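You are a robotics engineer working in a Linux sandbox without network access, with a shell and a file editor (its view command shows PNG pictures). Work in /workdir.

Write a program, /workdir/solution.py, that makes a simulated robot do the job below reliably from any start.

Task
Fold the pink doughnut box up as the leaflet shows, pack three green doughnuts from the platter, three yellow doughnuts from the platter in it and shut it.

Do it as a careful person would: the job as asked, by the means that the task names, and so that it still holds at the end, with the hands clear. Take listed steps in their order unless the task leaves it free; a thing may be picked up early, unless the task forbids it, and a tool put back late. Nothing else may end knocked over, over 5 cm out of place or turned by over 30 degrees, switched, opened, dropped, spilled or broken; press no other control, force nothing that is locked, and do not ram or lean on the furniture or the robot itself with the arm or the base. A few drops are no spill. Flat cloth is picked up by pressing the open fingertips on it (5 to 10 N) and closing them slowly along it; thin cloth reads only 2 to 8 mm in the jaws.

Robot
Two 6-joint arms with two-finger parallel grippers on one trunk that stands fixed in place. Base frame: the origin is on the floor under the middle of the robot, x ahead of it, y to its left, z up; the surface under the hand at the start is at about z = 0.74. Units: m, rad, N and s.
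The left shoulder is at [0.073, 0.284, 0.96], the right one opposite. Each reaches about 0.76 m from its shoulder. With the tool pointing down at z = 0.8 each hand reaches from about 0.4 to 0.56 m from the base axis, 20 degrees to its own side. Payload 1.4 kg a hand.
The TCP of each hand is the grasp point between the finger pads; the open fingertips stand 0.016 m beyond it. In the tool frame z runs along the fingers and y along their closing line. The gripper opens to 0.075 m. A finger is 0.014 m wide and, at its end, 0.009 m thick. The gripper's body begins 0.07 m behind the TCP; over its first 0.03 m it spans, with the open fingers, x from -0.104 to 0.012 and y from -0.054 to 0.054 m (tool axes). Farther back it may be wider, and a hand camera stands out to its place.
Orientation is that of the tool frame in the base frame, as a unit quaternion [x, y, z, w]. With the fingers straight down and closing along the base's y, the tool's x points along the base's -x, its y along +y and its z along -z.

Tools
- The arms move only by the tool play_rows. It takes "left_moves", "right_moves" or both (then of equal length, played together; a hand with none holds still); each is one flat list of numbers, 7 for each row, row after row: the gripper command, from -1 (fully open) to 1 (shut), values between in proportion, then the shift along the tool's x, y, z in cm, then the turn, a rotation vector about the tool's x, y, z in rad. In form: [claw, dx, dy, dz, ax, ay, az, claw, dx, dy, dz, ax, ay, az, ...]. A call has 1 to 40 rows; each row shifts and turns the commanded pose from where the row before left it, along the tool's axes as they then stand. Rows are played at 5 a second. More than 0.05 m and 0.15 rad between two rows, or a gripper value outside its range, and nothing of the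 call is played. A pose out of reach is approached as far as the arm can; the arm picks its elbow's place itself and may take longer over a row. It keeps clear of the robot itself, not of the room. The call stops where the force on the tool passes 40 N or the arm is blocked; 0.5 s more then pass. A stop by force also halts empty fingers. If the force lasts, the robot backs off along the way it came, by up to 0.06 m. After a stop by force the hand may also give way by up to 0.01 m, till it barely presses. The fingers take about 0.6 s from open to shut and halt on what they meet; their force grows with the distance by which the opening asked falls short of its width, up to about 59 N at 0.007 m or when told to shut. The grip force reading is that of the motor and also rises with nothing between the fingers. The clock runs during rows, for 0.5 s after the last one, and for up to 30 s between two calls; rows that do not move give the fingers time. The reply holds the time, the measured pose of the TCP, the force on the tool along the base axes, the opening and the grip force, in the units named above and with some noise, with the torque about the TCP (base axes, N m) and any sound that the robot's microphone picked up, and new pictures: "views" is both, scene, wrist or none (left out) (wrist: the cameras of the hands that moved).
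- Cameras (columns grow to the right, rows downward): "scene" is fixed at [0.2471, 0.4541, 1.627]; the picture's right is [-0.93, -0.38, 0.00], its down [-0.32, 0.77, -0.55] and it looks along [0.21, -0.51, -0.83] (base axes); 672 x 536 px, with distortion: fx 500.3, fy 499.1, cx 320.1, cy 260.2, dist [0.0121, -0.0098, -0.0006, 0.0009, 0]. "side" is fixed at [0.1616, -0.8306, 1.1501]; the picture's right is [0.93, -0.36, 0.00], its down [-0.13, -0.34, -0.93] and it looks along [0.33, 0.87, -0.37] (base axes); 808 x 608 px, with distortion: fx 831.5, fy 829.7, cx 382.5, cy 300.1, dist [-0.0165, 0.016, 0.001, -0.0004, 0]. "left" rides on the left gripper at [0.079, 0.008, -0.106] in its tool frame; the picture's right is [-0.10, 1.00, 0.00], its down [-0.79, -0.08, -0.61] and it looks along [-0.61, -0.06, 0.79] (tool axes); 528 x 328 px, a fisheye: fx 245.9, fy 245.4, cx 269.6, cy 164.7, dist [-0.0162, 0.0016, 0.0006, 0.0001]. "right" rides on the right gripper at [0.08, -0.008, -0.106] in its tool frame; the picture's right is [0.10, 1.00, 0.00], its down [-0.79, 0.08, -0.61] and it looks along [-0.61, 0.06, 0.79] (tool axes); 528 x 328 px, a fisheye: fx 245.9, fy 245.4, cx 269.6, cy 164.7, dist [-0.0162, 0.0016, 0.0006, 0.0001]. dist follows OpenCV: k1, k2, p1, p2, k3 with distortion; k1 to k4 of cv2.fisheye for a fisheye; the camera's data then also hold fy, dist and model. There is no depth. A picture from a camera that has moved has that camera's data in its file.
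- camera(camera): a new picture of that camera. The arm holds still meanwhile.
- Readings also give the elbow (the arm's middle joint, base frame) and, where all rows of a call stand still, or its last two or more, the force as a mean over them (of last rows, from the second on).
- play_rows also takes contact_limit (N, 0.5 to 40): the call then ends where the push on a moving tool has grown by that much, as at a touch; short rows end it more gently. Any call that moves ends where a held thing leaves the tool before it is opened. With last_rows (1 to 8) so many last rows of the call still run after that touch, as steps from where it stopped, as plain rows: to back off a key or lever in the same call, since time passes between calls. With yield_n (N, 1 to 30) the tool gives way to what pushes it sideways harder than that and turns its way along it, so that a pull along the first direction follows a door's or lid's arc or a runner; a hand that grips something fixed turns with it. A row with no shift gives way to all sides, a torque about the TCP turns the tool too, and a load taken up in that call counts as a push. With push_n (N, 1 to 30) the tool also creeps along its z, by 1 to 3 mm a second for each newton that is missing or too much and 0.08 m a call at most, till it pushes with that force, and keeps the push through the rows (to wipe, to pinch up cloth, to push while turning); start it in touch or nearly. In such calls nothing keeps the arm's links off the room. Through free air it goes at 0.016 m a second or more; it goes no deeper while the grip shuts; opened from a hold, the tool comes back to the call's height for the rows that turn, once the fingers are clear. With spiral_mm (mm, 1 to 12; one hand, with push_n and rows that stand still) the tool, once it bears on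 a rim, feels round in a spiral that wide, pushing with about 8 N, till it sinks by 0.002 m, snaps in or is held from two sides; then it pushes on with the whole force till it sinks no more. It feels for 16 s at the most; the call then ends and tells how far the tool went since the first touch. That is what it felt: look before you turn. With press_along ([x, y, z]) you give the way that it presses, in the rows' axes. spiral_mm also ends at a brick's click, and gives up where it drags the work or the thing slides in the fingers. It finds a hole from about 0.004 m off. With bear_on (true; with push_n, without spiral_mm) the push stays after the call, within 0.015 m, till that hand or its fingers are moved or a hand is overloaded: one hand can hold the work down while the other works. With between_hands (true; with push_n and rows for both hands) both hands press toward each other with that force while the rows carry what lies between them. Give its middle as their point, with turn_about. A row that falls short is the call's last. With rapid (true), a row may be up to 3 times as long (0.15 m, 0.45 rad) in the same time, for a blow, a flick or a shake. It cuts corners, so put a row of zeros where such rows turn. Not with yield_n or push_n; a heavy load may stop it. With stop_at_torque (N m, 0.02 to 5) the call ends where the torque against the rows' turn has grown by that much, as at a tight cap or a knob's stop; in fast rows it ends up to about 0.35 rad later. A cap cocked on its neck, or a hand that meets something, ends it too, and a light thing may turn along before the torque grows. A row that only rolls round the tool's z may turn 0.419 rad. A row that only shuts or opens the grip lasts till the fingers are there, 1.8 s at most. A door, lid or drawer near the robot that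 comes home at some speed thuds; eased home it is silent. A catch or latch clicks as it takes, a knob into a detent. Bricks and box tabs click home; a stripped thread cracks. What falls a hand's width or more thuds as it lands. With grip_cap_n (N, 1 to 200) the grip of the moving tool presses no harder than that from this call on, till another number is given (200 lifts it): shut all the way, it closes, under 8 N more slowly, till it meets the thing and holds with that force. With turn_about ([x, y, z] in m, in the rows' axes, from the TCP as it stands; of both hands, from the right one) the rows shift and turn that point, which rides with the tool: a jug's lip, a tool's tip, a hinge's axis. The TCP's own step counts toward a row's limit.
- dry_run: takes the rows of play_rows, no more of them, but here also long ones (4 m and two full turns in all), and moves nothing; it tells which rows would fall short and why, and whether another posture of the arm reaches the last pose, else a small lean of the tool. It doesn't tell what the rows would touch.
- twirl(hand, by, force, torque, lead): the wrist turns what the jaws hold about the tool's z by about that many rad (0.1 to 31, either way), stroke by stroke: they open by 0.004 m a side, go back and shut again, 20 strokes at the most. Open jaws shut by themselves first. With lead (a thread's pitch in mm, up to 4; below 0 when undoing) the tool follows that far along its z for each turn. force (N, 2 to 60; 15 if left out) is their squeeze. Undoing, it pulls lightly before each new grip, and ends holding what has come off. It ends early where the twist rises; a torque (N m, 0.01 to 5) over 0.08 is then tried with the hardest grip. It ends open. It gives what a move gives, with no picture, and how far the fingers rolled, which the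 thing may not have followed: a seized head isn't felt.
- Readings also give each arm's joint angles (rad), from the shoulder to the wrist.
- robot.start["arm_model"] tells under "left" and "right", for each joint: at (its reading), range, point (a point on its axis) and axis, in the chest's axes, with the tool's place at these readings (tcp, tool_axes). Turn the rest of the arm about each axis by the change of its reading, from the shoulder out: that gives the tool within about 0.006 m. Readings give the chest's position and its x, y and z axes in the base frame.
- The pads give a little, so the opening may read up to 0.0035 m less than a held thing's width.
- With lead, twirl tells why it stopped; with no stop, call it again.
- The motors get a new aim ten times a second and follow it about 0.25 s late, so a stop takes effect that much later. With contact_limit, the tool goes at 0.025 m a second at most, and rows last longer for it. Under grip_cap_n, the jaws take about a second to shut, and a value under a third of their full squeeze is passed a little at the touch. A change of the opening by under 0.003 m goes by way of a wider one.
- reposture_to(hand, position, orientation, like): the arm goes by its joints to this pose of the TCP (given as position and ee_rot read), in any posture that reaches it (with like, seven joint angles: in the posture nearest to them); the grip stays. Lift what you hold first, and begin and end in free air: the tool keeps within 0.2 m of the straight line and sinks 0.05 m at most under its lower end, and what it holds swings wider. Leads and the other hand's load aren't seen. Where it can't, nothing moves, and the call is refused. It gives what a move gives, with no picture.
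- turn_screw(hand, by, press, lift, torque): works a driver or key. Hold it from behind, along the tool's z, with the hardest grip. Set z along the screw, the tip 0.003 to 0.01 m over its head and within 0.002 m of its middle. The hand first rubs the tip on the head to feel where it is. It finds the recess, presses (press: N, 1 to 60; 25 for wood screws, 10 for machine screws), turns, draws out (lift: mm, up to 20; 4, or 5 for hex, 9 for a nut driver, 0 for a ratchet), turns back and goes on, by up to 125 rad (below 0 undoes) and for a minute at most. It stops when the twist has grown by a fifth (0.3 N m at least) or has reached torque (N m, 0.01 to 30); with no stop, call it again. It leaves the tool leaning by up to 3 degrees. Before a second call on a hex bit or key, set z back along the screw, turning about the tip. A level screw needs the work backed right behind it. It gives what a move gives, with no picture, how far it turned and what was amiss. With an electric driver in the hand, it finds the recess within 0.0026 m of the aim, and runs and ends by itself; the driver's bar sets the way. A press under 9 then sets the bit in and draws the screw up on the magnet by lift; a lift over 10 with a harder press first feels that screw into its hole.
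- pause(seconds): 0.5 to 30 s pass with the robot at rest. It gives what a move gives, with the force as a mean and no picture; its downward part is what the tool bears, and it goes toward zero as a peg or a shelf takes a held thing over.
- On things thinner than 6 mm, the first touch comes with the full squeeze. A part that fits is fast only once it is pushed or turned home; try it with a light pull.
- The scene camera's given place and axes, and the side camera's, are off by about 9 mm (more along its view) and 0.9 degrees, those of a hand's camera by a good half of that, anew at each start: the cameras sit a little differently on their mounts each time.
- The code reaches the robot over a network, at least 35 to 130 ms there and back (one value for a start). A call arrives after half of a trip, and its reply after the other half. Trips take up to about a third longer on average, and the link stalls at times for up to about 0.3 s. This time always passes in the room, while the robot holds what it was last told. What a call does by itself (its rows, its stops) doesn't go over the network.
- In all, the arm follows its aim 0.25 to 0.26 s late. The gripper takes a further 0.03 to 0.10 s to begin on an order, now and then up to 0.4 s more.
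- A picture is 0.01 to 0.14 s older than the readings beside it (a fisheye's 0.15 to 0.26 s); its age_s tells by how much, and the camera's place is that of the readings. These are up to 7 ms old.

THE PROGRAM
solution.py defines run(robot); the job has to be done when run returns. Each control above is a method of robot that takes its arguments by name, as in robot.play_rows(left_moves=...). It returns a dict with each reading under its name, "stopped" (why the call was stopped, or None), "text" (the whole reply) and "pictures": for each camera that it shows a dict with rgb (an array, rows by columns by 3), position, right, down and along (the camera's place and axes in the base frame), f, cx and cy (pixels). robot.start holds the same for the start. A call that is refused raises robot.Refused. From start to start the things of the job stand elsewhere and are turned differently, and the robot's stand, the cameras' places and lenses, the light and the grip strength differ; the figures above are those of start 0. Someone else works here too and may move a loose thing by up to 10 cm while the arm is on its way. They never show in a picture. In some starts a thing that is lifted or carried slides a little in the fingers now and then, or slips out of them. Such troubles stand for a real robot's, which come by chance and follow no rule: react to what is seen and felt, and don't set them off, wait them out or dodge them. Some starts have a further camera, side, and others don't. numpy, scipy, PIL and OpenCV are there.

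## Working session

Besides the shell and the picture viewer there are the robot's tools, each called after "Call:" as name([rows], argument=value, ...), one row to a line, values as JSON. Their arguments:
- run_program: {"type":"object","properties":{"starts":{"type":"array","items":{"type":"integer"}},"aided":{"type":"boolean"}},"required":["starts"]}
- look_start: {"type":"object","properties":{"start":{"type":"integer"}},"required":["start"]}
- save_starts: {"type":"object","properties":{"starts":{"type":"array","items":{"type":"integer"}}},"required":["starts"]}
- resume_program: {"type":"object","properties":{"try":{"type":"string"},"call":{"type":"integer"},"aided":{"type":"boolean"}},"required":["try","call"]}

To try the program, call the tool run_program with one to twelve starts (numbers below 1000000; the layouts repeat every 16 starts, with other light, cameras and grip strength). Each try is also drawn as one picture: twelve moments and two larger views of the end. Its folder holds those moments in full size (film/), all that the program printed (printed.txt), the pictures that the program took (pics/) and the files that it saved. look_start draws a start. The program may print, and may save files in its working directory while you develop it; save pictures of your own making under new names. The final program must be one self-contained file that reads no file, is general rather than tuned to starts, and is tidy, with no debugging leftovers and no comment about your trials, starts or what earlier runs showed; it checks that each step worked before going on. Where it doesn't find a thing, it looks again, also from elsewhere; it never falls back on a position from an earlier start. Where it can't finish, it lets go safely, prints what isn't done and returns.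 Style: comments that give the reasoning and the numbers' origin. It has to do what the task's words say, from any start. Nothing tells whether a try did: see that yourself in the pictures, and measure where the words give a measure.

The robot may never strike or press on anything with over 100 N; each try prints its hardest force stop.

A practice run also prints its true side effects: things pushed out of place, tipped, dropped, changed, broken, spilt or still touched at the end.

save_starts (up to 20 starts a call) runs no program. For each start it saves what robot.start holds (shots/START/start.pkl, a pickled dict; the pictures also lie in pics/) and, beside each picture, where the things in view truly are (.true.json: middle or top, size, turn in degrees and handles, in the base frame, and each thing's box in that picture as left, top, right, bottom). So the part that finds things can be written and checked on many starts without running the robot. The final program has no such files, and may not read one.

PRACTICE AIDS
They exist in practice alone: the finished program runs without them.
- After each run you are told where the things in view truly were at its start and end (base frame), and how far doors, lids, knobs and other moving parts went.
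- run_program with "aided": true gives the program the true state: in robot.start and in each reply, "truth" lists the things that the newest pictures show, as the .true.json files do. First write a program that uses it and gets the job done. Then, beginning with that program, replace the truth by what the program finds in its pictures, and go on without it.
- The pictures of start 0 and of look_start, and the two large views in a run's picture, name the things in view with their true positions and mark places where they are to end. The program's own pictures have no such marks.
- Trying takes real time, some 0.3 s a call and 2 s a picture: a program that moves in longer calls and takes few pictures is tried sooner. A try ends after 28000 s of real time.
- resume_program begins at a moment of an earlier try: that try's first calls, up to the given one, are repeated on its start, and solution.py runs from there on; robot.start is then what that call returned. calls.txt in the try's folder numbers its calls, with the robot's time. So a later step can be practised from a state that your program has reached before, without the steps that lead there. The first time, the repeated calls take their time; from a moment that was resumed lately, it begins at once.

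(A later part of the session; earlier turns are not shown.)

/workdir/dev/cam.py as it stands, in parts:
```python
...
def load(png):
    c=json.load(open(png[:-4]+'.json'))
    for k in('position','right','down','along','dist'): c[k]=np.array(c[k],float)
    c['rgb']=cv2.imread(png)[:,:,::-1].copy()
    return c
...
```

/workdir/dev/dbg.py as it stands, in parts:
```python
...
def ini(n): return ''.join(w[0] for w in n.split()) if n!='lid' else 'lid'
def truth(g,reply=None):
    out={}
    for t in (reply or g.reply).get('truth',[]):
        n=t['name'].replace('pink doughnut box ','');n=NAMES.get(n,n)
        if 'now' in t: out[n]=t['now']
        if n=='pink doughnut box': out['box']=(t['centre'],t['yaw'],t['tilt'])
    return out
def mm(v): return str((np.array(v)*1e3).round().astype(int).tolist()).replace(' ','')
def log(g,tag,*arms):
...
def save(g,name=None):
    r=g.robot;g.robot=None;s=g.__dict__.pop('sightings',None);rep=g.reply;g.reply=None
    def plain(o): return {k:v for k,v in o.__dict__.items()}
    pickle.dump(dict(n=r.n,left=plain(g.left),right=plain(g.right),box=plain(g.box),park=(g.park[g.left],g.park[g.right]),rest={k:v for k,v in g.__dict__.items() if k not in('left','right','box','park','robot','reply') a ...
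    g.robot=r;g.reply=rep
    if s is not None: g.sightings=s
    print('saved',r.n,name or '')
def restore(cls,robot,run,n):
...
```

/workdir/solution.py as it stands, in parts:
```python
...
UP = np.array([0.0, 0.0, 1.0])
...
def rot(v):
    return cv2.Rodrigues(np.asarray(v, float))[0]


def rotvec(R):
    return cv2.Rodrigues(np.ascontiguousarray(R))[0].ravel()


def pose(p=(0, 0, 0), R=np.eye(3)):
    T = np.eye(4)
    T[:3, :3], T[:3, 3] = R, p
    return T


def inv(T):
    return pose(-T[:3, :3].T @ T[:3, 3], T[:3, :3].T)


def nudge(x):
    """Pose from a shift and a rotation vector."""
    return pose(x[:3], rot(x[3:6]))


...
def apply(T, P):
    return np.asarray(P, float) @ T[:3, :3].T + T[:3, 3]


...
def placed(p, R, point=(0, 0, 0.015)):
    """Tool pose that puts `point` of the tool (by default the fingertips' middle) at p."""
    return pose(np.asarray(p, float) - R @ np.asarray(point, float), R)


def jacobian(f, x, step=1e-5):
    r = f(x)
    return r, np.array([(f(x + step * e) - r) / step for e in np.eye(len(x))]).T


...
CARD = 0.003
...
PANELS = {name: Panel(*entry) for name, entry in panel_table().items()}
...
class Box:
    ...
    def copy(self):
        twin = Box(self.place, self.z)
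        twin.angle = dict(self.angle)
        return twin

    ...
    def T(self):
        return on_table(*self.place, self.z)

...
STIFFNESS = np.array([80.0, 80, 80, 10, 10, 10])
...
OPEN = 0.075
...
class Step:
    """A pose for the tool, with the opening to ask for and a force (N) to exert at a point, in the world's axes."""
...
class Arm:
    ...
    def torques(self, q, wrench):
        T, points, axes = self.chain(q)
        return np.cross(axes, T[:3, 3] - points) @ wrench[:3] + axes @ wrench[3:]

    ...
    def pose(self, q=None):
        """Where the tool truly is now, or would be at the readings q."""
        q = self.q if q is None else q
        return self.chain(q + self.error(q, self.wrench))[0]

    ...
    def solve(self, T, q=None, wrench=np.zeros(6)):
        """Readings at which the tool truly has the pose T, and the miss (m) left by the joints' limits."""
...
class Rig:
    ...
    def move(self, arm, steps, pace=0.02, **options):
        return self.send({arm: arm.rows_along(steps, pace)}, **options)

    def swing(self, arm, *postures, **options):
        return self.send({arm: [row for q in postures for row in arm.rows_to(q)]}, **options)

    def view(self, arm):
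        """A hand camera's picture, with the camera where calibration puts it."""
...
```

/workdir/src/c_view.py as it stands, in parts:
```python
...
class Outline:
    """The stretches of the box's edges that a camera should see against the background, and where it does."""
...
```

Call:
run_program(starts=[9,11,8], aided=true)

```text
start 9: the program ran to its end; ended at 45 s after 14 calls; force stops 0; side effects: none; picture: runs/032_start9/film.png
truly, at the start (base frame, m): pink doughnut box middle [0.399, 0.183, 0.741], turned 3.0 degrees; green doughnut middle [0.341, -0.255, 0.755], turned -73.0 degrees; pink doughnut box inside top [0.399, 0.184, 0.743], turned 3.0 degrees; green doughnut middle [0.288, -0.158, 0.755], turned 74.0 degrees; green doughnut middle [0.437, -0.201, 0.755], turned -2.0 degrees; yellow doughnut middle [0.266, -0.233, 0.755], turned 145.0 degrees; yellow doughnut middle [0.416, -0.276, 0.755], turned 69.0 degrees; yellow doughnut middle [0.363, -0.18, 0.755], turned -144.0 degrees; pink doughnut box left front ear middle [0.27, 0.069, 0.741], turned to -0.0 degrees (shut 90.0, open 0.0); pink doughnut box left side middle [0.265, 0.176, 0.741], turned to 0.0 degrees (shut 90.0, open 0.0); pink doughnut box wall top middle [0.405, 0.049, 0.741], turned to -0.0 degrees (shut 90.0, open 0.0); pink doughnut box front wall middle [0.404, 0.076, 0.741], turned to -0.0 degrees (shut 90.0, open 0.0); pink doughnut box inner wall middle [0.406, 0.021, 0.741], turned to -0.0 degrees (shut 90.0, open 0.0); purple t-shirt middle [0.375, -0.523, 0.77]; washing basket middle [0.37, -0.515, 0.762], turned -90.0 degrees; pink doughnut box left back ear middle [0.26, 0.282, 0.741], turned to 0.0 degrees (shut 90.0, open 0.0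)
truly, at the end (base frame, m): pink doughnut box middle [0.399, 0.183, 0.741], turned 3.0 degrees; green doughnut middle [0.341, -0.255, 0.755], turned -73.0 degrees; pink doughnut box inside top [0.399, 0.184, 0.743], turned 3.0 degrees; green doughnut middle [0.288, -0.158, 0.755], turned 74.0 degrees; green doughnut middle [0.437, -0.201, 0.755], turned -2.0 degrees; yellow doughnut middle [0.266, -0.233, 0.755], turned 145.0 degrees; yellow doughnut middle [0.416, -0.276, 0.755], turned 69.0 degrees; yellow doughnut middle [0.363, -0.18, 0.755], turned -144.0 degrees; pink doughnut box left back ear middle [0.26, 0.282, 0.741], turned to 0.0 degrees (shut 90.0, open 0.0); pink doughnut box left lid wing middle [0.266, 0.387, 0.741], turned to 0.0 degrees (shut 90.0, open 0.0); pink doughnut box left side middle [0.265, 0.176, 0.741], turned to 0.0 degrees (shut 90.0, open 0.0); platter middle [0.352, -0.217, 0.746], turned -106.0 degrees; pink doughnut box back wall middle [0.394, 0.289, 0.741], turned to -0.0 degrees (shut 90.0, open 0.0); pink doughnut box lid middle [0.389, 0.39, 0.741], turned to 0.0 degrees (shut 90.0, open 0.0); purple t-shirt middle [0.375, -0.523, 0.77]; washing basket middle [0.37, -0.515, 0.762], turned -90.0 degrees
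truly, parts that move: pink doughnut box left front ear turns from 90 (shut) to 0 (open) degrees: -0 at the start, -0 to -0 on the way, -0 at the end; pink doughnut box left side turns from 90 (shut) to 0 (open) degrees: 0 at the start, 0 to 0 on the way, 0 at the end; pink doughnut box wall top turns from 90 (shut) to 0 (open) degrees: -0 at the start, -0 to -0 on the way, -0 at the end; pink doughnut box front wall turns from 90 (shut) to 0 (open) degrees: -0 at the start, -0 to -0 on the way, -0 at the end; pink doughnut box inner wall turns from 90 (shut) to 0 (open) degrees: -0 at the start, -0 to -0 on the way, -0 at the end; pink doughnut box left back ear turns from 90 (shut) to 0 (open) degrees: 0 at the start, 0 to 0 on the way, 0 at the end; pink doughnut box left lid wing turns from 90 (shut) to 0 (open) degrees: 0 at the start, 0 to 0 on the way, 0 at the end; pink doughnut box back wall turns from 90 (shut) to 0 (open) degrees: -0 at the start, -0 to -0 on the way, -0 at the end
saved 14 
cpu 6.218211205 box [0.388 0.182] 2.594053132128513 0.7406395017681915 11
[ 0.013 -0.021  0.019  0.011  0.014 -0.059] [0.015 0.006 0.079 0.05 ] [-1.607  1.829  4.727 -4.476 -3.255  2.678]
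[-0.001 -0.01   0.008  0.022 -0.021 -0.028] [0.01  0.005 0.066 0.043] [-4.203  7.55   5.853  9.855 -7.564 -8.407]
[0.4 1.3 1.1 0.9 2.2 1.  1.7 2.1 1.5 1.1 1.2] [ 0.1  0.1  0.3  0.2  0.4  0.2  0.4  0.4 32.3  0.3  0.4]

start 11: the program ran to its end; ended at 44 s after 14 calls; force stops 0; side effects: none; picture: runs/032_start11/film.png
truly, at the start (base frame, m): pink doughnut box middle [0.334, 0.189, 0.741], turned 0.0 degrees; green doughnut middle [0.349, -0.064, 0.755], turned 123.0 degrees; pink doughnut box inside top [0.334, 0.191, 0.743], turned 0.0 degrees; green doughnut middle [0.426, -0.143, 0.755], turned -90.0 degrees; green doughnut middle [0.27, -0.142, 0.755], turned -166.0 degrees; yellow doughnut middle [0.271, -0.064, 0.755], turned -95.0 degrees; yellow doughnut middle [0.348, -0.142, 0.755], turned 52.0 degrees; yellow doughnut middle [0.427, -0.065, 0.755], turned -19.0 degrees; pink doughnut box front wall middle [0.334, 0.083, 0.741], turned to -0.0 degrees (shut 90.0, open 0.0); pink doughnut box wall top middle [0.334, 0.055, 0.741], turned to -0.0 degrees (shut 90.0, open 0.0); pink doughnut box inner wall middle [0.334, 0.027, 0.741], turned to -0.0 degrees (shut 90.0, open 0.0); platter middle [0.348, -0.103, 0.746], turned 90.0 degrees; pink doughnut box left front ear middle [0.2, 0.082, 0.741], turned to -0.0 degrees (shut 90.0, open 0.0); pink doughnut box left side middle [0.201, 0.189, 0.741], turned to 0.0 degrees (shut 90.0, open 0.0); pink doughnut box right front ear middle [0.467, 0.081, 0.741], turned to -0.0 degrees (shut 90.0, open 0.0); pink doughnut box right side middle [0.468, 0.189, 0.741], turned to 0.0 degrees (shut 90.0, open 0.0)
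truly, at the end (base frame, m): pink doughnut box middle [0.334, 0.189, 0.741], turned 0.0 degrees; green doughnut middle [0.349, -0.064, 0.755], turned 123.0 degrees; pink doughnut box inside top [0.334, 0.191, 0.743], turned 0.0 degrees; green doughnut middle [0.426, -0.143, 0.755], turned -90.0 degrees; green doughnut middle [0.27, -0.142, 0.755], turned -166.0 degrees; yellow doughnut middle [0.271, -0.064, 0.755], turned -95.0 degrees; yellow doughnut middle [0.348, -0.142, 0.755], turned 52.0 degrees; yellow doughnut middle [0.427, -0.065, 0.755], turned -19.0 degrees; pink doughnut box back wall middle [0.334, 0.295, 0.741], turned to -0.0 degrees (shut 90.0, open 0.0); pink doughnut box left back ear middle [0.201, 0.295, 0.741], turned to 0.0 degrees (shut 90.0, open 0.0); purple t-shirt middle [0.325, -0.473, 0.77]; pink doughnut box lid middle [0.335, 0.396, 0.741], turned to 0.0 degrees (shut 90.0, open 0.0); pink doughnut box left lid wing middle [0.211, 0.4, 0.741], turned to 0.0 degrees (shut 90.0, open 0.0); pink doughnut box left side middle [0.201, 0.189, 0.741], turned to 0.0 degrees (shut 90.0, open 0.0); washing basket middle [0.32, -0.465, 0.762], turned -90.0 degrees; pink doughnut box right back ear middle [0.468, 0.294, 0.741], turned to 0.0 degrees (shut 90.0, open 0.0)
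truly, parts that move: pink doughnut box front wall turns from 90 (shut) to 0 (open) degrees: -0 at the start, -0 to -0 on the way, -0 at the end; pink doughnut box wall top turns from 90 (shut) to 0 (open) degrees: -0 at the start, -0 to -0 on the way, -0 at the end; pink doughnut box inner wall turns from 90 (shut) to 0 (open) degrees: -0 at the start, -0 to -0 on the way, -0 at the end; pink doughnut box left front ear turns from 90 (shut) to 0 (open) degrees: -0 at the start, -0 to -0 on the way, -0 at the end; pink doughnut box left side turns from 90 (shut) to 0 (open) degrees: 0 at the start, 0 to 0 on the way, 0 at the end; pink doughnut box right front ear turns from 90 (shut) to 0 (open) degrees: -0 at the start, -0 to -0 on the way, -0 at the end; pink doughnut box right side turns from 90 (shut) to 0 (open) degrees: 0 at the start, 0 to 0 on the way, 0 at the end; pink doughnut box back wall turns from 90 (shut) to 0 (open) degrees: -0 at the start, -0 to -0 on the way, -0 at the end
saved 14 
cpu 6.012878076 box [0.322 0.189] 0.6436123883876288 0.741379558094623 11
[-0.015 -0.018  0.014  0.036 -0.016  0.023] [0.013 0.006 0.117 0.047] [ 8.676 -2.961  2.454 -5.785 -0.838  1.062]
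[ 0.029 -0.017  0.008 -0.001  0.014 -0.052] [0.013 0.005 0.052 0.042] [ 1.841  1.667 17.154  1.389 -1.36   1.739]
[0.5 1.2 1.6 1.2 1.7 0.8 1.5 1.1 1.  1.  0.6] [0.2 0.2 0.2 0.1 0.2 0.2 0.1 0.6 0.6 9.  0.9]

start 8: the program ran to its end; ended at 44 s after 14 calls; force stops 0; side effects: none; picture: runs/032_start8/film.png
truly, at the start (base frame, m): pink doughnut box middle [0.456, 0.349, 0.741], turned 4.0 degrees; green doughnut middle [0.322, 0.01, 0.755], turned 119.0 degrees; pink doughnut box inside top [0.456, 0.351, 0.743], turned 4.0 degrees; green doughnut middle [0.361, -0.141, 0.755], turned -165.0 degrees; green doughnut middle [0.417, -0.046, 0.755], turned 48.0 degrees; yellow doughnut middle [0.437, -0.121, 0.755], turned -94.0 degrees; yellow doughnut middle [0.397, 0.03, 0.755], turned -170.0 degrees; yellow doughnut middle [0.342, -0.066, 0.755], turned -23.0 degrees; purple t-shirt middle [0.425, -0.423, 0.77]; washing basket middle [0.42, -0.415, 0.762], turned -90.0 degrees; pink doughnut box left front ear middle [0.33, 0.234, 0.741], turned to -0.0 degrees (shut 90.0, open 0.0); pink doughnut box left side middle [0.323, 0.341, 0.741], turned to 0.0 degrees (shut 90.0, open 0.0); pink doughnut box wall top middle [0.464, 0.215, 0.741], turned to -0.0 degrees (shut 90.0, open 0.0); pink doughnut box inner wall middle [0.466, 0.188, 0.741], turned to -0.0 degrees (shut 90.0, open 0.0); pink doughnut box front wall middle [0.463, 0.243, 0.741], turned to -0.0 degrees (shut 90.0, open 0.0); pink doughnut box left back ear middle [0.317, 0.447, 0.741], turned to 0.0 degrees (shut 90.0, open 0.0)
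truly, at the end (base frame, m): pink doughnut box middle [0.456, 0.349, 0.741], turned 4.0 degrees; green doughnut middle [0.322, 0.01, 0.755], turned 119.0 degrees; pink doughnut box inside top [0.456, 0.351, 0.743], turned 4.0 degrees; green doughnut middle [0.361, -0.141, 0.755], turned -165.0 degrees; green doughnut middle [0.417, -0.046, 0.755], turned 48.0 degrees; yellow doughnut middle [0.437, -0.121, 0.755], turned -94.0 degrees; yellow doughnut middle [0.397, 0.03, 0.755], turned -170.0 degrees; yellow doughnut middle [0.342, -0.066, 0.755], turned -23.0 degrees; pink doughnut box left side middle [0.323, 0.341, 0.741], turned to 0.0 degrees (shut 90.0, open 0.0); pink doughnut box left front ear middle [0.33, 0.234, 0.741], turned to -0.0 degrees (shut 90.0, open 0.0); purple t-shirt middle [0.425, -0.423, 0.77]; pink doughnut box left back ear middle [0.317, 0.447, 0.741], turned to 0.0 degrees (shut 90.0, open 0.0); washing basket middle [0.42, -0.415, 0.762], turned -90.0 degrees; pink doughnut box front wall middle [0.463, 0.243, 0.741], turned to -0.0 degrees (shut 90.0, open 0.0); pink doughnut box wall top middle [0.464, 0.215, 0.741], turned to -0.0 degrees (shut 90.0, open 0.0); pink doughnut box inner wall middle [0.466, 0.188, 0.741], turned to -0.0 degrees (shut 90.0, open 0.0)
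truly, parts that move: pink doughnut box left front ear turns from 90 (shut) to 0 (open) degrees: -0 at the start, -0 to -0 on the way, -0 at the end; pink doughnut box left side turns from 90 (shut) to 0 (open) degrees: 0 at the start, 0 to 0 on the way, 0 at the end; pink doughnut box wall top turns from 90 (shut) to 0 (open) degrees: -0 at the start, -0 to -0 on the way, -0 at the end; pink doughnut box inner wall turns from 90 (shut) to 0 (open) degrees: -0 at the start, -0 to -0 on the way, -0 at the end; pink doughnut box front wall turns from 90 (shut) to 0 (open) degrees: -0 at the start, -0 to -0 on the way, -0 at the end; pink doughnut box left back ear turns from 90 (shut) to 0 (open) degrees: 0 at the start, 0 to 0 on the way, 0 at the end; pink doughnut box right front ear turns from 90 (shut) to 0 (open) degrees: -0 at the start, -0 to -0 on the way, -0 at the end; pink doughnut box right side turns from 90 (shut) to 0 (open) degrees: 0 at the start, 0 to 0 on the way, 0 at the end
saved 14 
cpu 6.115249478 box [0.449 0.347] 3.893103482260067 0.7415599466580797 11
[-0.002 -0.022  0.013  0.008  0.019  0.152] [0.013 0.005 0.092 0.053] [-5.886 -0.148 -3.888 -9.066 -0.072 -5.501]
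[ 0.007 -0.027  0.027 -0.013  0.    -0.006] [0.013 0.006 0.056 0.047] [ 7.276 -1.978  4.993  1.608  0.559 10.128]
[1.7 1.5 0.9 1.3 1.8 0.6 1.3 1.1 0.5 0.8 0.5] [ 0.4  0.1  0.1  0.4  0.4  0.1  0.3  0.4  0.8 10.3  9.1]
```

```bash
cd /workdir/src; cat >> c_view.py <<'E'
def track(views, box, free, reaches=(14, 8, 5, 3)):
    """Fit the box's place and the creases in `free` (name: doubt in degrees) to the views.
    Returns the new box, the share of its outline that was met, and the doubt left in each free angle."""
    names, count = list(free), len(views)
    # A calibrated hand camera is good to about a millimetre and 0.2 degrees.
    spread = np.r_[0.02, 0.02, 0.1, [free[n] for n in names], ([0.001] * 3 + [0.003] * 3) * count]
    x = np.zeros(len(spread))

    def state(x):
        change, trial = x * spread, box.copy()
        trial.place = box.place + change[:3]
        for name, d in zip(names, change[3:]):
            trial.angle[name] += d
        return trial, [v.T @ nudge(d) for v, d in zip(views, change[3 + len(names):].reshape(-1, 6))]

    def misfit(x):
        trial, cameras = state(x)
        frames = trial.frames()
        return np.concatenate([o.misfit(T, frames) for o, T in zip(outlines, cameras)])

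    for reach in reaches:
        trial, cameras = state(x)
        outlines = [Outline(v, T, trial, reach) for v, T in zip(views, cameras)]
        if sum(len(o.uv) for o in outlines) < 20:
            return box, 0.0, dict(free)
        for _ in range(2):
            r, J = jacobian(misfit, x, 1e-3)
            w = 1 / (1 + (r / (0.2 * reach)) ** 2) / (0.4 * reach) ** 2
            normal = J.T @ (J * w[:, None]) + np.eye(len(x))
            x = x - np.linalg.solve(normal, J.T @ (w * r) + x)
    doubt = np.sqrt(np.diag(np.linalg.inv(normal))) * spread
    share = (np.abs(misfit(x)) < 1.2).sum() / max(sum(o.expected for o in outlines), 1)
    return state(x)[0], share, dict(zip(names, doubt[3:]))


E
cat > f_fold.py <<'E'
# ----------------------------------------------------------------------------- folding a flap that lies on the table

class Crease:
    """A hinge as seen along its axis, at one spot: `out` points along the unfolded panel, `up` to where it folds."""

    def __init__(self, box, name, along=0.0, side=1):
        panel = PANELS[name]
        frame = box.frames()[panel.parent]
        self.name, self.length, self.side = name, panel.length, side
        self.origin = apply(frame, panel.hinge + along * panel.axis)
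        self.out, self.up, self.axis = (frame[:3, :3] @ v for v in (panel.out, UP, panel.axis))

    def point(self, out, up):
        return self.origin + out * self.out + up * self.up

    def turned(self, angle, along, off=0.0):
        """The point of the panel, folded by `angle`, that lies `along` from the hinge and `off` over its middle."""
        c, s = np.cos(np.radians(angle)), np.sin(np.radians(angle))
        return self.point(along * c - off * s, along * s + off * c)

    def hand(self, roll):
        """Jaws across the hinge; a positive roll raises the outer finger. `side` tells which finger that is."""
        y = self.side * self.out
        return rot(np.radians(roll) * self.axis) @ np.array([np.cross(y, -self.up), y, -self.up]).T

    def by_inner(self, p, roll, width):
        return placed(p, self.hand(roll), (0, -self.side * width / 2, 0.015))

    def by_outer(self, p, roll, width, depth=0.0):
        return placed(p, self.hand(roll), (0, self.side * width / 2, 0.015 - depth))


E
cat > ../exp/common.py <<'E'
def look(g,arm,free={},tag=''):
    v=g.view(arm);b,sh,d=track([v],g.box,free);t=truth(g)
    print('  look',tag,f'{sh:.2f}',mm(apply(inv(g.box.T),b.T[:3,3])[:2]),f'{np.degrees(b.place[2]-g.box.place[2]):.1f}',' '.join(f'{ini(n)}={b.angle[n]:.1f}+-{d[n]:.1f}({t.get(n)})' for n in free))
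    if sh>0.5: g.box=b
    for n in free:
        if n in t: g.box.angle[n]=t[n]
def best(arm,options,make):
    out=[]
    for o in options:
        q=None;m=0;marg=9
        for st in make(*o):
            q,e=arm.solve(st.T,q,st.wrench);m=max(m,e);c=q+arm.torques(q,st.wrench)/STIFFNESS;marg=min(marg,(c-arm.range[:,0]).min(),(arm.range[:,1]-c).min())
        out.append((m*100-min(marg,0.25),o,m,marg))
    out.sort(key=lambda x:x[0]);return out[0]
def goto(g,arm,T,width=None,**k):
    if width is not None: arm.asked=width
    A=arm.pose(arm.aim);top=g.box.z+0.11;qs=[]
    far=np.linalg.norm(A[:2,3]-T[:2,3])>0.06 or np.linalg.norm(rotvec(A[:3,:3].T@T[:3,:3]))>0.6
    if far and A[2,3]<top-0.01: B=A.copy();B[2,3]=top;qs.append(arm.solve(B,arm.aim)[0])
    q=arm.solve(T)[0]
    if far and T[2,3]<top-0.01: B=T.copy();B[2,3]=top;qs.append(arm.solve(B,q)[0])
    return g.swing(arm,*qs,q,**k)
def pinch_steps(c,N,push,top,n=4,d0=0.021,L=None,M=0.35):
    L=L or c.length;d0=min(d0,0.070-L);Z=CARD/2
    def S(d,a,w,F,ask,at,push=0,z=0):
        p=c.point(-d,Z+z+max(0,0.007*np.sin(np.radians(a))))
        return Step(c.by_inner(p,a,w),ask,-F*c.up-push*c.out,p+at*c.out)
    w0=min(OPEN,d0+L+0.008)
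    pre=[S(d0,-2.5,w0,0,w0,0,z=0.04),S(d0,-2.5,w0,0,w0,0,z=0.008),S(d0,-2.5,w0,4,w0,w0/2),S(d0,-2.5,w0,N,w0,0.008)]
    w=d0+L-0.003
    grab=[S(w-L,-2.5,w,N,w-0.002,0.003,push)]*2
    roll=[]
    for k in range(1,n+1):
        th=np.radians(top*k/n);w-=0.0031;ez=L*np.sin(th)-CARD
        d=np.sqrt(w*w-ez*ez)-L*np.cos(th)
        roll.append(S(d,np.degrees(np.arcsin(ez/w)),w,N,w-0.002,-0.004-min(1,top*k/n/20)*M/N,push))
    a=np.degrees(np.arcsin(ez/w));wo=min(OPEN,w+0.02)
    off=[S(d,a,wo,4,wo,0),S(d,a*0.7,wo,0,wo,0,z=0.02),S(d+0.04,0,wo,0,wo,0,z=0.07)]
    return pre,grab,roll,off
def pinch(g,arm,name,N=18,push=4,top=34,alongs=(0,),peek=False,**k):
    sc,o,m,marg=best(arm,[(al,sd) for al in alongs for sd in(1,-1)],lambda al,sd:(lambda P:[P[0][-1],P[2][-1]])(pinch_steps(Crease(g.box,name,al,sd),N,push,top,**k)))
    print('PINCH',name,o,f'miss {m:.3f} marg {marg:.2f} N{N} push{push} top{top}')
    if m>0.02: return
    goto(g,arm,pinch_steps(Crease(g.box,name,*o),N,push,top,**k)[0][0].T,OPEN,rest=2,picture=True);look(g,arm)
    pre,grab,roll,off=pinch_steps(Crease(g.box,name,*o),N,push,top,**k)
    ok=g.move(arm,pre[:2],rest=0) and g.move(arm,pre[2:]+grab,pace=0.005,rest=0);log(g,'grab',arm)
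    if ok: g.move(arm,roll,rest=1,picture=peek);log(g,'roll',arm)
    g.move(arm,off,rest=2,picture=True);look(g,arm,{name:10})
E
cat > ../exp/e1.py <<'E'
def run(robot):
    g=restore(Rig,robot,'032_start9',14);L=g.left
    pinch(g,L,'far side',alongs=(-0.04,0,0.04),peek=True)
    pinch(g,L,'near side',alongs=(-0.04,0,0.04),peek=True)
    pinch(g,L,'far wing',alongs=(-0.02,0,0.02),peek=True)
    pinch(g,L,'lid flap',alongs=(-0.05,0,0.05),peek=True)
    pinch(g,L,'inner wall',alongs=(-0.02,0,0.02,0.09,-0.09),peek=True,d0=0.012)
    save(g)
E
cd ..; cat > build.sh <<'E'
#!/bin/bash
# build.sh exp.py -> solution.py with debug helpers ; build.sh -> final
cd /workdir
if [ -n "$1" ]; then cat src/[a-y]_*.py dev/dbg.py exp/common.py $1 > solution.py; else cat src/[a-z]_*.py > solution.py; fi
python3 -m py_compile solution.py
E
./build.sh exp/e1.py; cat > dev/mock2.py <<'E'
"""offline run against a stand-in robot: catches python errors and prints plans"""
import sys,os,runpy,pickle,numpy as np
S=runpy.run_path('/workdir/solution.py');G=S['run'].__globals__
st=pickle.load(open(f'/workdir/shots/{sys.argv[1]}/start.pkl','rb'))
class Mock:
    class Refused(Exception): pass
    def __init__(s): s.start={k:v for k,v in st.items() if 'joint' not in k};s.r=dict(st,text='')
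    def play_rows(s,**k):
        for h in('left','right'):
            for r in np.reshape(k.get(h+'_moves',[]),(-1,7)):
                if np.linalg.norm(r[1:4])>5 or np.linalg.norm(r[4:])>0.15 or abs(r[0])>1: print('MOCK bad row',r)
        return dict(s.r)
    def camera(s,**k): return dict(st,text='')
def read(self,reply): self.q=self.aim.copy();self.width=max(self.asked,0.003);self.squeeze=0
G['Arm'].read=read
def look(g,arm,free={},tag='',**k): pass
G['look']=look;G['log']=lambda *a:None
os.makedirs('/tmp/mock',exist_ok=True);os.chdir('/tmp/mock')
S['run'](Mock())
E
python3 dev/mock2.py 9
```

```text
PINCH far side (-0.04, 1) miss 0.000 marg 0.67 N18 push4 top34
PINCH near side (-0.04, -1) miss 0.000 marg 0.75 N18 push4 top34
PINCH far wing (0, -1) miss 0.000 marg 0.69 N18 push4 top34
PINCH lid flap (-0.05, 1) miss 0.000 marg 0.90 N18 push4 top34
PINCH inner wall (0, -1) miss 0.000 marg 0.70 N18 push4 top34
saved 39 
```

Call:
resume_program(try="032_start9", call=14, aided=true)

```text
start 9: the program ran to its end; ended at 111 s after 25 calls; force stops 0; side effects: none; picture: runs/033_start9/film.png
truly, at the start (base frame, m): pink doughnut box middle [0.399, 0.183, 0.741], turned 3.0 degrees; green doughnut middle [0.341, -0.255, 0.755], turned -73.0 degrees; pink doughnut box inside top [0.399, 0.184, 0.743], turned 3.0 degrees; green doughnut middle [0.288, -0.158, 0.755], turned 74.0 degrees; green doughnut middle [0.437, -0.201, 0.755], turned -2.0 degrees; yellow doughnut middle [0.266, -0.233, 0.755], turned 145.0 degrees; yellow doughnut middle [0.416, -0.276, 0.755], turned 69.0 degrees; yellow doughnut middle [0.363, -0.18, 0.755], turned -144.0 degrees; pink doughnut box left front ear middle [0.27, 0.069, 0.741], turned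 to -0.0 degrees (shut 90.0, open 0.0); pink doughnut box left side middle [0.265, 0.176, 0.741], turned to 0.0 degrees (shut 90.0, open 0.0); pink doughnut box wall top middle [0.405, 0.049, 0.741], turned to -0.0 degrees (shut 90.0, open 0.0); pink doughnut box front wall middle [0.404, 0.076, 0.741], turned to -0.0 degrees (shut 90.0, open 0.0); pink doughnut box inner wall middle [0.406, 0.021, 0.741], turned to -0.0 degrees (shut 90.0, open 0.0); purple t-shirt middle [0.375, -0.523, 0.77]; washing basket middle [0.37, -0.515, 0.762], turned -90.0 degrees; pink doughnut box left back ear middle [0.26, 0.282, 0.741], turned to 0.0 degrees (shut 90.0, open 0.0)
truly, at the end (base frame, m): pink doughnut box middle [0.402, 0.182, 0.742], turned 4.0 degrees; green doughnut middle [0.341, -0.255, 0.755], turned -73.0 degrees; pink doughnut box inside top [0.402, 0.184, 0.743], turned 4.0 degrees; green doughnut middle [0.288, -0.158, 0.755], turned 74.0 degrees; green doughnut middle [0.437, -0.201, 0.755], turned -2.0 degrees; yellow doughnut middle [0.266, -0.233, 0.755], turned 145.0 degrees; yellow doughnut middle [0.416, -0.276, 0.755], turned 69.0 degrees; yellow doughnut middle [0.363, -0.18, 0.755], turned -144.0 degrees; pink doughnut box left front ear middle [0.275, 0.066, 0.742], turned to 0.2 degrees (shut 90.0, open 0.0); pink doughnut box wall top middle [0.41, 0.048, 0.742], turned to 0.4 degrees (shut 90.0, open 0.0); pink doughnut box inner wall middle [0.412, 0.021, 0.744], turned to 5.1 degrees (shut 90.0, open 0.0); pink doughnut box front wall middle [0.409, 0.076, 0.742], turned to -0.1 degrees (shut 90.0, open 0.0); pink doughnut box left side middle [0.268, 0.173, 0.742], turned to 0.2 degrees (shut 90.0, open 0.0); pink doughnut box right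 front ear middle [0.542, 0.083, 0.744], turned to 0.1 degrees (shut 90.0, open 0.0); platter middle [0.352, -0.217, 0.746], turned -106.0 degrees; pink doughnut box left back ear middle [0.262, 0.279, 0.742], turned to 0.3 degrees (shut 90.0, open 0.0)
truly, parts that move: pink doughnut box left front ear turns from 90 (shut) to 0 (open) degrees: -0 at the start, -0 to 0.2 on the way, 0.2 at the end; pink doughnut box left side turns from 90 (shut) to 0 (open) degrees: 0 at the start, 0 to 0.2 on the way, 0.2 at the end; pink doughnut box wall top turns from 90 (shut) to 0 (open) degrees: -0 at the start, -0 to 11.8 on the way, 0.4 at the end; pink doughnut box front wall turns from 90 (shut) to 0 (open) degrees: -0 at the start, -0.3 to 0.3 on the way, -0.1 at the end; pink doughnut box inner wall turns from 90 (shut) to 0 (open) degrees: -0 at the start, -0.5 to 23 on the way, 5.1 at the end; pink doughnut box left back ear turns from 90 (shut) to 0 (open) degrees: 0 at the start, 0 to 0.5 on the way, 0.3 at the end; pink doughnut box left lid wing turns from 90 (shut) to 0 (open) degrees: 0 at the start, 0 to 0.2 on the way, 0.2 at the end; pink doughnut box back wall turns from 90 (shut) to 0 (open) degrees: -0 at the start, -0.5 to 0.2 on the way, -0 at the end
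PINCH far side (-0.04, 1) miss 0.000 marg 0.67 N18 push4 top34
  look  0.92 [0,-1] -0.1 
17 grab l[125,38,2] e[1,-2,0] r[0,-1,0] F[2,0,19] w66.3 g10 box[11,0,0]y1t0
18 roll l[120,38,15] e[-5,-2,-3] r[0,1,0] F[2,0,14] w51.3 g0 box[6,1,0]y1t0 fs=5
  look  0.98 [-3,1] 0.1 fs=3.8+-2.3(5.3)
PINCH near side (-0.04, -1) miss 0.000 marg 0.74 N18 push4 top34
  look  0.91 [-2,0] -0.1 
22 grab l[-129,-35,3] e[-4,5,2] r[1,1,0] F[-3,0,24] w65.9 g4 box[9,-1,0]y-0t0
23 roll l[-123,-38,19] e[2,2,0] r[0,0,0] F[0,1,18] w51.0 g0 box[17,0,0]y1t0
  look  0.91 [6,-1] 0.7 ns=1.1+-2.4(0.0)
PINCH far wing (0, -1) miss 0.000 marg 0.70 N18 push4 top34
  look  0.92 [1,-2] -0.4 
27 grab l[116,223,2] e[1,3,0] r[1,0,0] F[2,0,17] w60.3 g13 box[11,3,1]y0t0 fs=5
28 roll l[113,225,15] e[-4,5,-1] r[1,1,0] F[1,1,15] w46.4 g8 box[10,3,1]y1t0 fw=36 fs=5
  look  0.93 [0,0] 0.6 fw=11.7+-3.1(12.9)
PINCH lid flap (-0.05, 1) miss 0.000 marg 0.89 N18 push4 top34
  look  0.86 [1,2] 0.5 
32 grab l[-51,296,3] e[-1,1,1] r[1,1,0] F[0,2,20] w60.6 g11 box[8,3,1]y0t0 fw=13
33 roll l[-51,294,16] e[-1,-2,0] r[0,-1,0] F[-1,2,12] w44.7 g0 box[10,-2,1]y0t0 lf=6 fw=13
  look  0.93 [1,-2] 0.1 lf=6.3+-2.2(6.1)
PINCH inner wall (0.09, -1) miss 0.000 marg 0.88 N18 push4 top34
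  look  0.88 [-3,1] -0.1 
37 grab l[-89,-157,4] e[1,-1,2] r[-1,0,0] F[0,-2,18] w54.9 g13 box[12,-3,1]y0t0
38 roll l[-90,-151,19] e[0,7,1] r[1,-1,0] F[0,-1,14] w42.6 g13 box[13,2,1]y0t0 iw=23 wt=12
  look  0.89 [1,2] -0.2 iw=5.1+-2.0(5.1)
saved 39
```

```bash
cd /workdir
cat >> exp/common.py <<'E'
def wof(th,a,so): x=np.radians(th-a);return (CARD+so*np.cos(x))/np.sin(x)
def thof(w,a,so): return a+np.degrees(np.arctan2(so,w)+np.arcsin(min(1,CARD/np.hypot(w,so))))
def close_steps(c,th0,top,F=6,M=0.45,so=None,L=None):
    L=L or c.length;a=-3 if th0<30 else 0
    if so is None: so=min(0.024,L*np.sin(np.radians(th0))-(0 if th0<20 else 0.005))
    def S(th,a,w,F,ask,up=0,out=0,M=M):
        return Step(c.by_outer(c.turned(th,L,-CARD/2)+up*c.up+out*c.out,a,w,so),ask,-F*c.up,c.point(-M/max(F,1),0))
    w=min(0.062,wof(th0,a,so));wo=min(OPEN,w+0.016)
    pre=[S(th0,a,wo,0,wo,0.04,0.008),S(th0,a,wo,0,wo,0.004,0.008),S(th0,a,wo,F if th0<20 else 0,wo,0,0.008,M=0)]
    w1=wof(min(top,89.9+a),a,so);n=max(1,int((w-w1)/0.0033));go=[]
    for x in np.linspace(w,w1,n+1):
        th=thof(x,a,so);go.append(S(th,a,x,F,max(0,x-min(0.007,0.55/np.hypot(x,so)/8400))))
    if top>89+a: go[-1].width=0;th=top;a=top-90;go+=[S(t,t-90,CARD,F,0) for t in np.linspace(90,top,2+int((top-90)/7))[1:]]
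    t1=0.6*(th-14.5);a1=min(a,t1-60) if a>0 else a
    off=[S((th+t1)/2+5,(a+a1)/2,0.02,0,0.02,0,0.003),S(t1,a1,0.05,0,0.05,0.003,0.01),S(t1,0,0.06,0,0.06,0.07,-0.02)]
    return pre,go,off
def close(g,arm,name,top,alongs=(0,),wait=0,**k):
    th0=g.box.angle[name]
    sc,o,m,marg=best(arm,[(al,sd) for al in alongs for sd in(1,-1)],lambda al,sd:(lambda P:[P[0][-1],P[1][-1]])(close_steps(Crease(g.box,name,al,sd),th0,top,**k)))
    print('CLOSE',name,o,f'miss {m:.3f} marg {marg:.2f} from {th0:.0f} to {top}')
    if m>0.02: return
    pre,go,off=close_steps(Crease(g.box,name,*o),th0,top,**k)
    goto(g,arm,pre[0].T,pre[0].width,rest=1)
    ok=g.move(arm,pre[1:],pace=0.01,rest=0) and g.move(arm,go,rest=2,picture=True);log(g,'top',arm)
    if wait: g.move(arm,go[-1:],rest=wait*5,picture=True);log(g,'wait',arm)
    g.move(arm,off,rest=2,picture=True);t=truth(g)
    if name in t: g.box.angle[name]=t[name]
    look(g,arm,{name:10})
E
cat > exp/e1.py <<'E'
def run(robot):
    g=restore(Rig,robot,'033_start9',39);L=g.left
    close(g,L,'far wing',60,alongs=(0,))
    close(g,L,'far wing',90,alongs=(0,))
    close(g,L,'far wing',120,alongs=(0,))
    close(g,L,'far wing',150,alongs=(0,))
    close(g,L,'far side',60,alongs=(0,))
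    close(g,L,'far side',90,alongs=(0,),wait=6)
    save(g)
E
./build.sh exp/e1.py; python3 dev/mock2.py 9
```

```text
CLOSE far wing (0, -1) miss 0.000 marg 0.59 from 13 to 60
CLOSE far wing (0, -1) miss 0.000 marg 0.61 from 13 to 90
CLOSE far wing (0, -1) miss 0.000 marg 0.61 from 13 to 120
CLOSE far wing (0, -1) miss 0.000 marg 0.36 from 13 to 150
CLOSE far side (0, 1) miss 0.000 marg 0.44 from 5 to 60
CLOSE far side (0, 1) miss 0.000 marg 0.49 from 5 to 90
saved 64 
```

Call:
resume_program(try="033_start9", call=39, aided=true)

```text
start 9: the program ran to its end; ended at 197 s after 25 calls; force stops 2, the hardest at 44 N; side effects: none; picture: runs/034_start9/film.png
truly, at the start (base frame, m): pink doughnut box middle [0.399, 0.183, 0.741], turned 3.0 degrees; green doughnut middle [0.341, -0.255, 0.755], turned -73.0 degrees; pink doughnut box inside top [0.399, 0.184, 0.743], turned 3.0 degrees; green doughnut middle [0.288, -0.158, 0.755], turned 74.0 degrees; green doughnut middle [0.437, -0.201, 0.755], turned -2.0 degrees; yellow doughnut middle [0.266, -0.233, 0.755], turned 145.0 degrees; yellow doughnut middle [0.416, -0.276, 0.755], turned 69.0 degrees; yellow doughnut middle [0.363, -0.18, 0.755], turned -144.0 degrees; pink doughnut box left front ear middle [0.27, 0.069, 0.741], turned to -0.0 degrees (shut 90.0, open 0.0); pink doughnut box left side middle [0.265, 0.176, 0.741], turned to 0.0 degrees (shut 90.0, open 0.0); pink doughnut box wall top middle [0.405, 0.049, 0.741], turned to -0.0 degrees (shut 90.0, open 0.0); pink doughnut box front wall middle [0.404, 0.076, 0.741], turned to -0.0 degrees (shut 90.0, open 0.0); pink doughnut box inner wall middle [0.406, 0.021, 0.741], turned to -0.0 degrees (shut 90.0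, open 0.0); purple t-shirt middle [0.375, -0.523, 0.77]; washing basket middle [0.37, -0.515, 0.762], turned -90.0 degrees; pink doughnut box left back ear middle [0.26, 0.282, 0.741], turned to 0.0 degrees (shut 90.0, open 0.0)
truly, at the end (base frame, m): pink doughnut box middle [0.394, 0.183, 0.742], turned 2.0 degrees; green doughnut middle [0.341, -0.255, 0.755], turned -73.0 degrees; pink doughnut box inside top [0.394, 0.185, 0.743], turned 2.0 degrees; green doughnut middle [0.288, -0.158, 0.755], turned 74.0 degrees; green doughnut middle [0.437, -0.201, 0.755], turned -2.0 degrees; yellow doughnut middle [0.266, -0.233, 0.755], turned 145.0 degrees; yellow doughnut middle [0.416, -0.276, 0.755], turned 69.0 degrees; yellow doughnut middle [0.363, -0.18, 0.755], turned -144.0 degrees; pink doughnut box right side middle [0.528, 0.188, 0.742], turned to 1.2 degrees (shut 90.0, open 0.0); pink doughnut box right back ear middle [0.523, 0.294, 0.742], turned to 0.3 degrees (shut 90.0, open 0.0); pink doughnut box back wall middle [0.39, 0.289, 0.742], turned to -0.0 degrees (shut 90.0, open 0.0); pink doughnut box right front ear middle [0.531, 0.081, 0.742], turned to -0.0 degrees (shut 90.0, open 0.0); pink doughnut box front wall middle [0.398, 0.077, 0.742], turned to 0.0 degrees (shut 90.0, open 0.0); box leaflet middle [0.693, 0.169, 0.873], turned -89.0 degrees; pink doughnut box wall top middle [0.399, 0.049, 0.742], turned to -0.0 degrees (shut 90.0, open 0.0); platter middle [0.352, -0.217, 0.746], turned -106.0 degrees
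truly, parts that move: pink doughnut box left front ear turns from 90 (shut) to 0 (open) degrees: -0 at the start, -0 to 0.1 on the way, 0.1 at the end; pink doughnut box left side turns from 90 (shut) to 0 (open) degrees: 0 at the start, 0 to 0.7 on the way, 0.7 at the end; pink doughnut box wall top turns from 90 (shut) to 0 (open) degrees: -0 at the start, -0 to -0 on the way, -0 at the end; pink doughnut box front wall turns from 90 (shut) to 0 (open) degrees: -0 at the start, -0 to 0.1 on the way, 0 at the end; pink doughnut box inner wall turns from 90 (shut) to 0 (open) degrees: -0 at the start, -0 to 0.1 on the way, 0.1 at the end; pink doughnut box left back ear turns from 90 (shut) to 0 (open) degrees: 0 at the start, 0 to 0.2 on the way, 0.2 at the end; pink doughnut box left lid wing turns from 90 (shut) to 0 (open) degrees: 0 at the start, 0 to 0.1 on the way, 0.1 at the end; pink doughnut box back wall turns from 90 (shut) to 0 (open) degrees: -0 at the start, -0.2 to 0.1 on the way, -0 at the end
CLOSE far wing (0, -1) miss 0.000 marg 0.59 from 13 to 60
42 top l[111,242,66] e[-10,22,39] r[-1,-10,3] F[0,5,27] w2.1 g0 box[5,2,1]y-2t0 fs=1
  look  0.89 [-6,1] -2.0 fw=3.6+-2.9(0.4)
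CLOSE far wing (0, 1) miss 0.000 marg 0.44 from 0 to 90
46 top l[87,233,79] e[-17,13,37] r[-3,-9,3] F[2,-1,8] w0.1 g39 box[11,2,1]y0t0 fs=1
  look  0.91 [1,2] 0.5 fw=1.3+-2.6(0.4)
CLOSE far wing (0, 1) miss 0.000 marg 0.43 from 0 to 120
50 top l[46,228,64] e[-37,8,27] r[-4,-4,2] F[-29,-12,48] w0.0 g40 box[10,0,1]y-0t0
  look  0.97 [1,0] -0.0 fw=1.8+-2.4(0.4)
CLOSE far wing (0, -1) miss 0.000 marg 0.38 from 0 to 150
54 top l[37,227,37] e[-32,7,15] r[-4,-2,3] F[-41,8,30] w0.1 g41 box[9,0,1]y-0t0
  look  0.95 [-2,-3] -0.5 fw=1.2+-2.6(0.4)
CLOSE far side (0, 1) miss 0.000 marg 0.46 from 5 to 60
58 top l[136,17,88] e[4,17,50] r[-3,-11,3] F[4,-1,11] w0.0 g38 box[11,3,1]y0t0 fs=1
  look  0.93 [1,2] 0.6 fs=5.0+-2.9(1.2)
CLOSE far side (0, 1) miss 0.000 marg 0.52 from 1 to 90
62 top l[105,18,95] e[-4,18,45] r[-2,-9,3] F[2,-1,11] w0.0 g42 box[10,1,1]y-0t0 fs=1
63 wait l[105,18,95] e[-4,18,45] r[-2,-9,3] F[2,-1,11] w0.0 g41 box[10,1,1]y-0t0 fs=1
  look  0.92 [-2,1] 0.1 fs=4.7+-2.7(1.2)
saved 64
```

```bash
cd /workdir; python3 - <<'E'
s=open('exp/common.py').read()
a=s.index('def pinch_steps');b=s.index('def wof')
s=s[:a]+'''def pinch_steps(c,N,push,ths,d0=0.021,L=None,M=0.35,th0=0):
    L=L or c.length;hc=L*np.sin(np.radians(th0));Lc=L*np.cos(np.radians(th0));d0=min(d0,0.070-Lc);Z=CARD/2
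    def S(d,a,w,F,ask,at,push=0,z=0):
        p=c.point(-d,Z+z+max(0,0.007*np.sin(np.radians(a))))
        return Step(c.by_inner(p,a,w),ask,-F*c.up-push*c.out,p+at*c.out)
    w0=min(OPEN,d0+Lc+0.008)
    pre=[S(d0,-2.5,w0,0,w0,0,z=0.04),S(d0,-2.5,w0,0,w0,0,z=0.008),S(d0,-2.5,w0,3,w0,w0/2),S(d0,-2.5,w0,8,w0,w0/2)]
    w=d0+Lc-0.002
    grab=[S(d0,-2.5,w0,N,w0,0.008),S(w-Lc,-2.5,w,N,w-0.0025,0.003,push)]
    roll=[]
    for t in ths:
        th=np.radians(t);w-=0.0031;ez=L*np.sin(th)-CARD;D=np.hypot(w,hc)
        d=np.sqrt(D*D-ez*ez)-L*np.cos(th);a=np.degrees(np.arcsin(ez/D)-np.arctan2(hc,w))
        roll.append(S(d,a,w,N,w-0.0025,-0.004-min(1,(t-th0)/20)*M/N,push*np.cos(np.radians(a))**4))
    wo=min(OPEN,w+0.02)
    off=[S(d,a,wo,4,wo,0),S(d,a*0.7,wo,0,wo,0,z=0.02),S(d+0.04,0,wo,0,wo,0,z=0.07)]
    return pre,grab,roll,off
def pinch(g,arm,name,N=15,push=3,ths=(8,14,18,22,26,30,34),alongs=(0,),peek=False,d0=0.021,**k):
    k['th0']=th0=max(0,g.box.angle[name]);ths=[t+th0 for t in ths]
    sc,o,m,marg=best(arm,[(al,sd) for al in alongs for sd in(1,-1)],lambda al,sd:(lambda P:[P[0][-1],P[2][-1]])(pinch_steps(Crease(g.box,name,al,sd),N,push,ths,d0,**k)))
    print('PINCH',name,o,f'miss {m:.3f} marg {marg:.2f} N{N} push{push}')
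    if m>0.02: return
    goto(g,arm,pinch_steps(Crease(g.box,name,*o),N,push,ths,d0,**k)[0][0].T,OPEN,rest=2,picture=True);look(g,arm)
    c=Crease(g.box,name,*o);pre,grab,roll,off=pinch_steps(c,N,push,ths,d0,**k)
    ok=g.move(arm,pre[:2],rest=0) and g.move(arm,pre[2:],pace=0.005,rest=0)
    e=apply(arm.pose(),(0,0,0.015))-apply(pre[-1].T,(0,0,0.015));c.origin+=e-(e@c.out)*c.out
    d0=min(d0,0.070-c.length*np.cos(np.radians(th0)))-e@c.out
    pre,grab,roll,off=pinch_steps(c,N,push,ths,d0,**k)
    ok=ok and g.move(arm,grab,rest=0);log(g,'grab'+mm(e),arm)
    if ok: g.move(arm,roll,rest=1,picture=peek);log(g,'roll',arm)
    g.move(arm,off,rest=2,picture=True);look(g,arm,{name:10})
'''+s[b:]
open('exp/common.py','w').write(s)
E
cat > exp/e1.py <<'E'
def run(robot):
    g=restore(Rig,robot,'032_start9',14);L=g.left
    for name in('near side','far side'):
        for k in range(3):
            pinch(g,L,name,alongs=(0,),peek=True)
            if g.box.angle[name]>8: break
    for top in(60,90,120,150):
        if g.box.angle['far side']<6: break
        close(g,L,'far side',top,alongs=(0,),wait=6*(top==90))
    save(g)
E
./build.sh exp/e1.py; python3 dev/mock2.py 9 | tail -2
```

```text
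PINCH far side (0, 1) miss 0.000 marg 0.54 N15 push3
saved 50 
```

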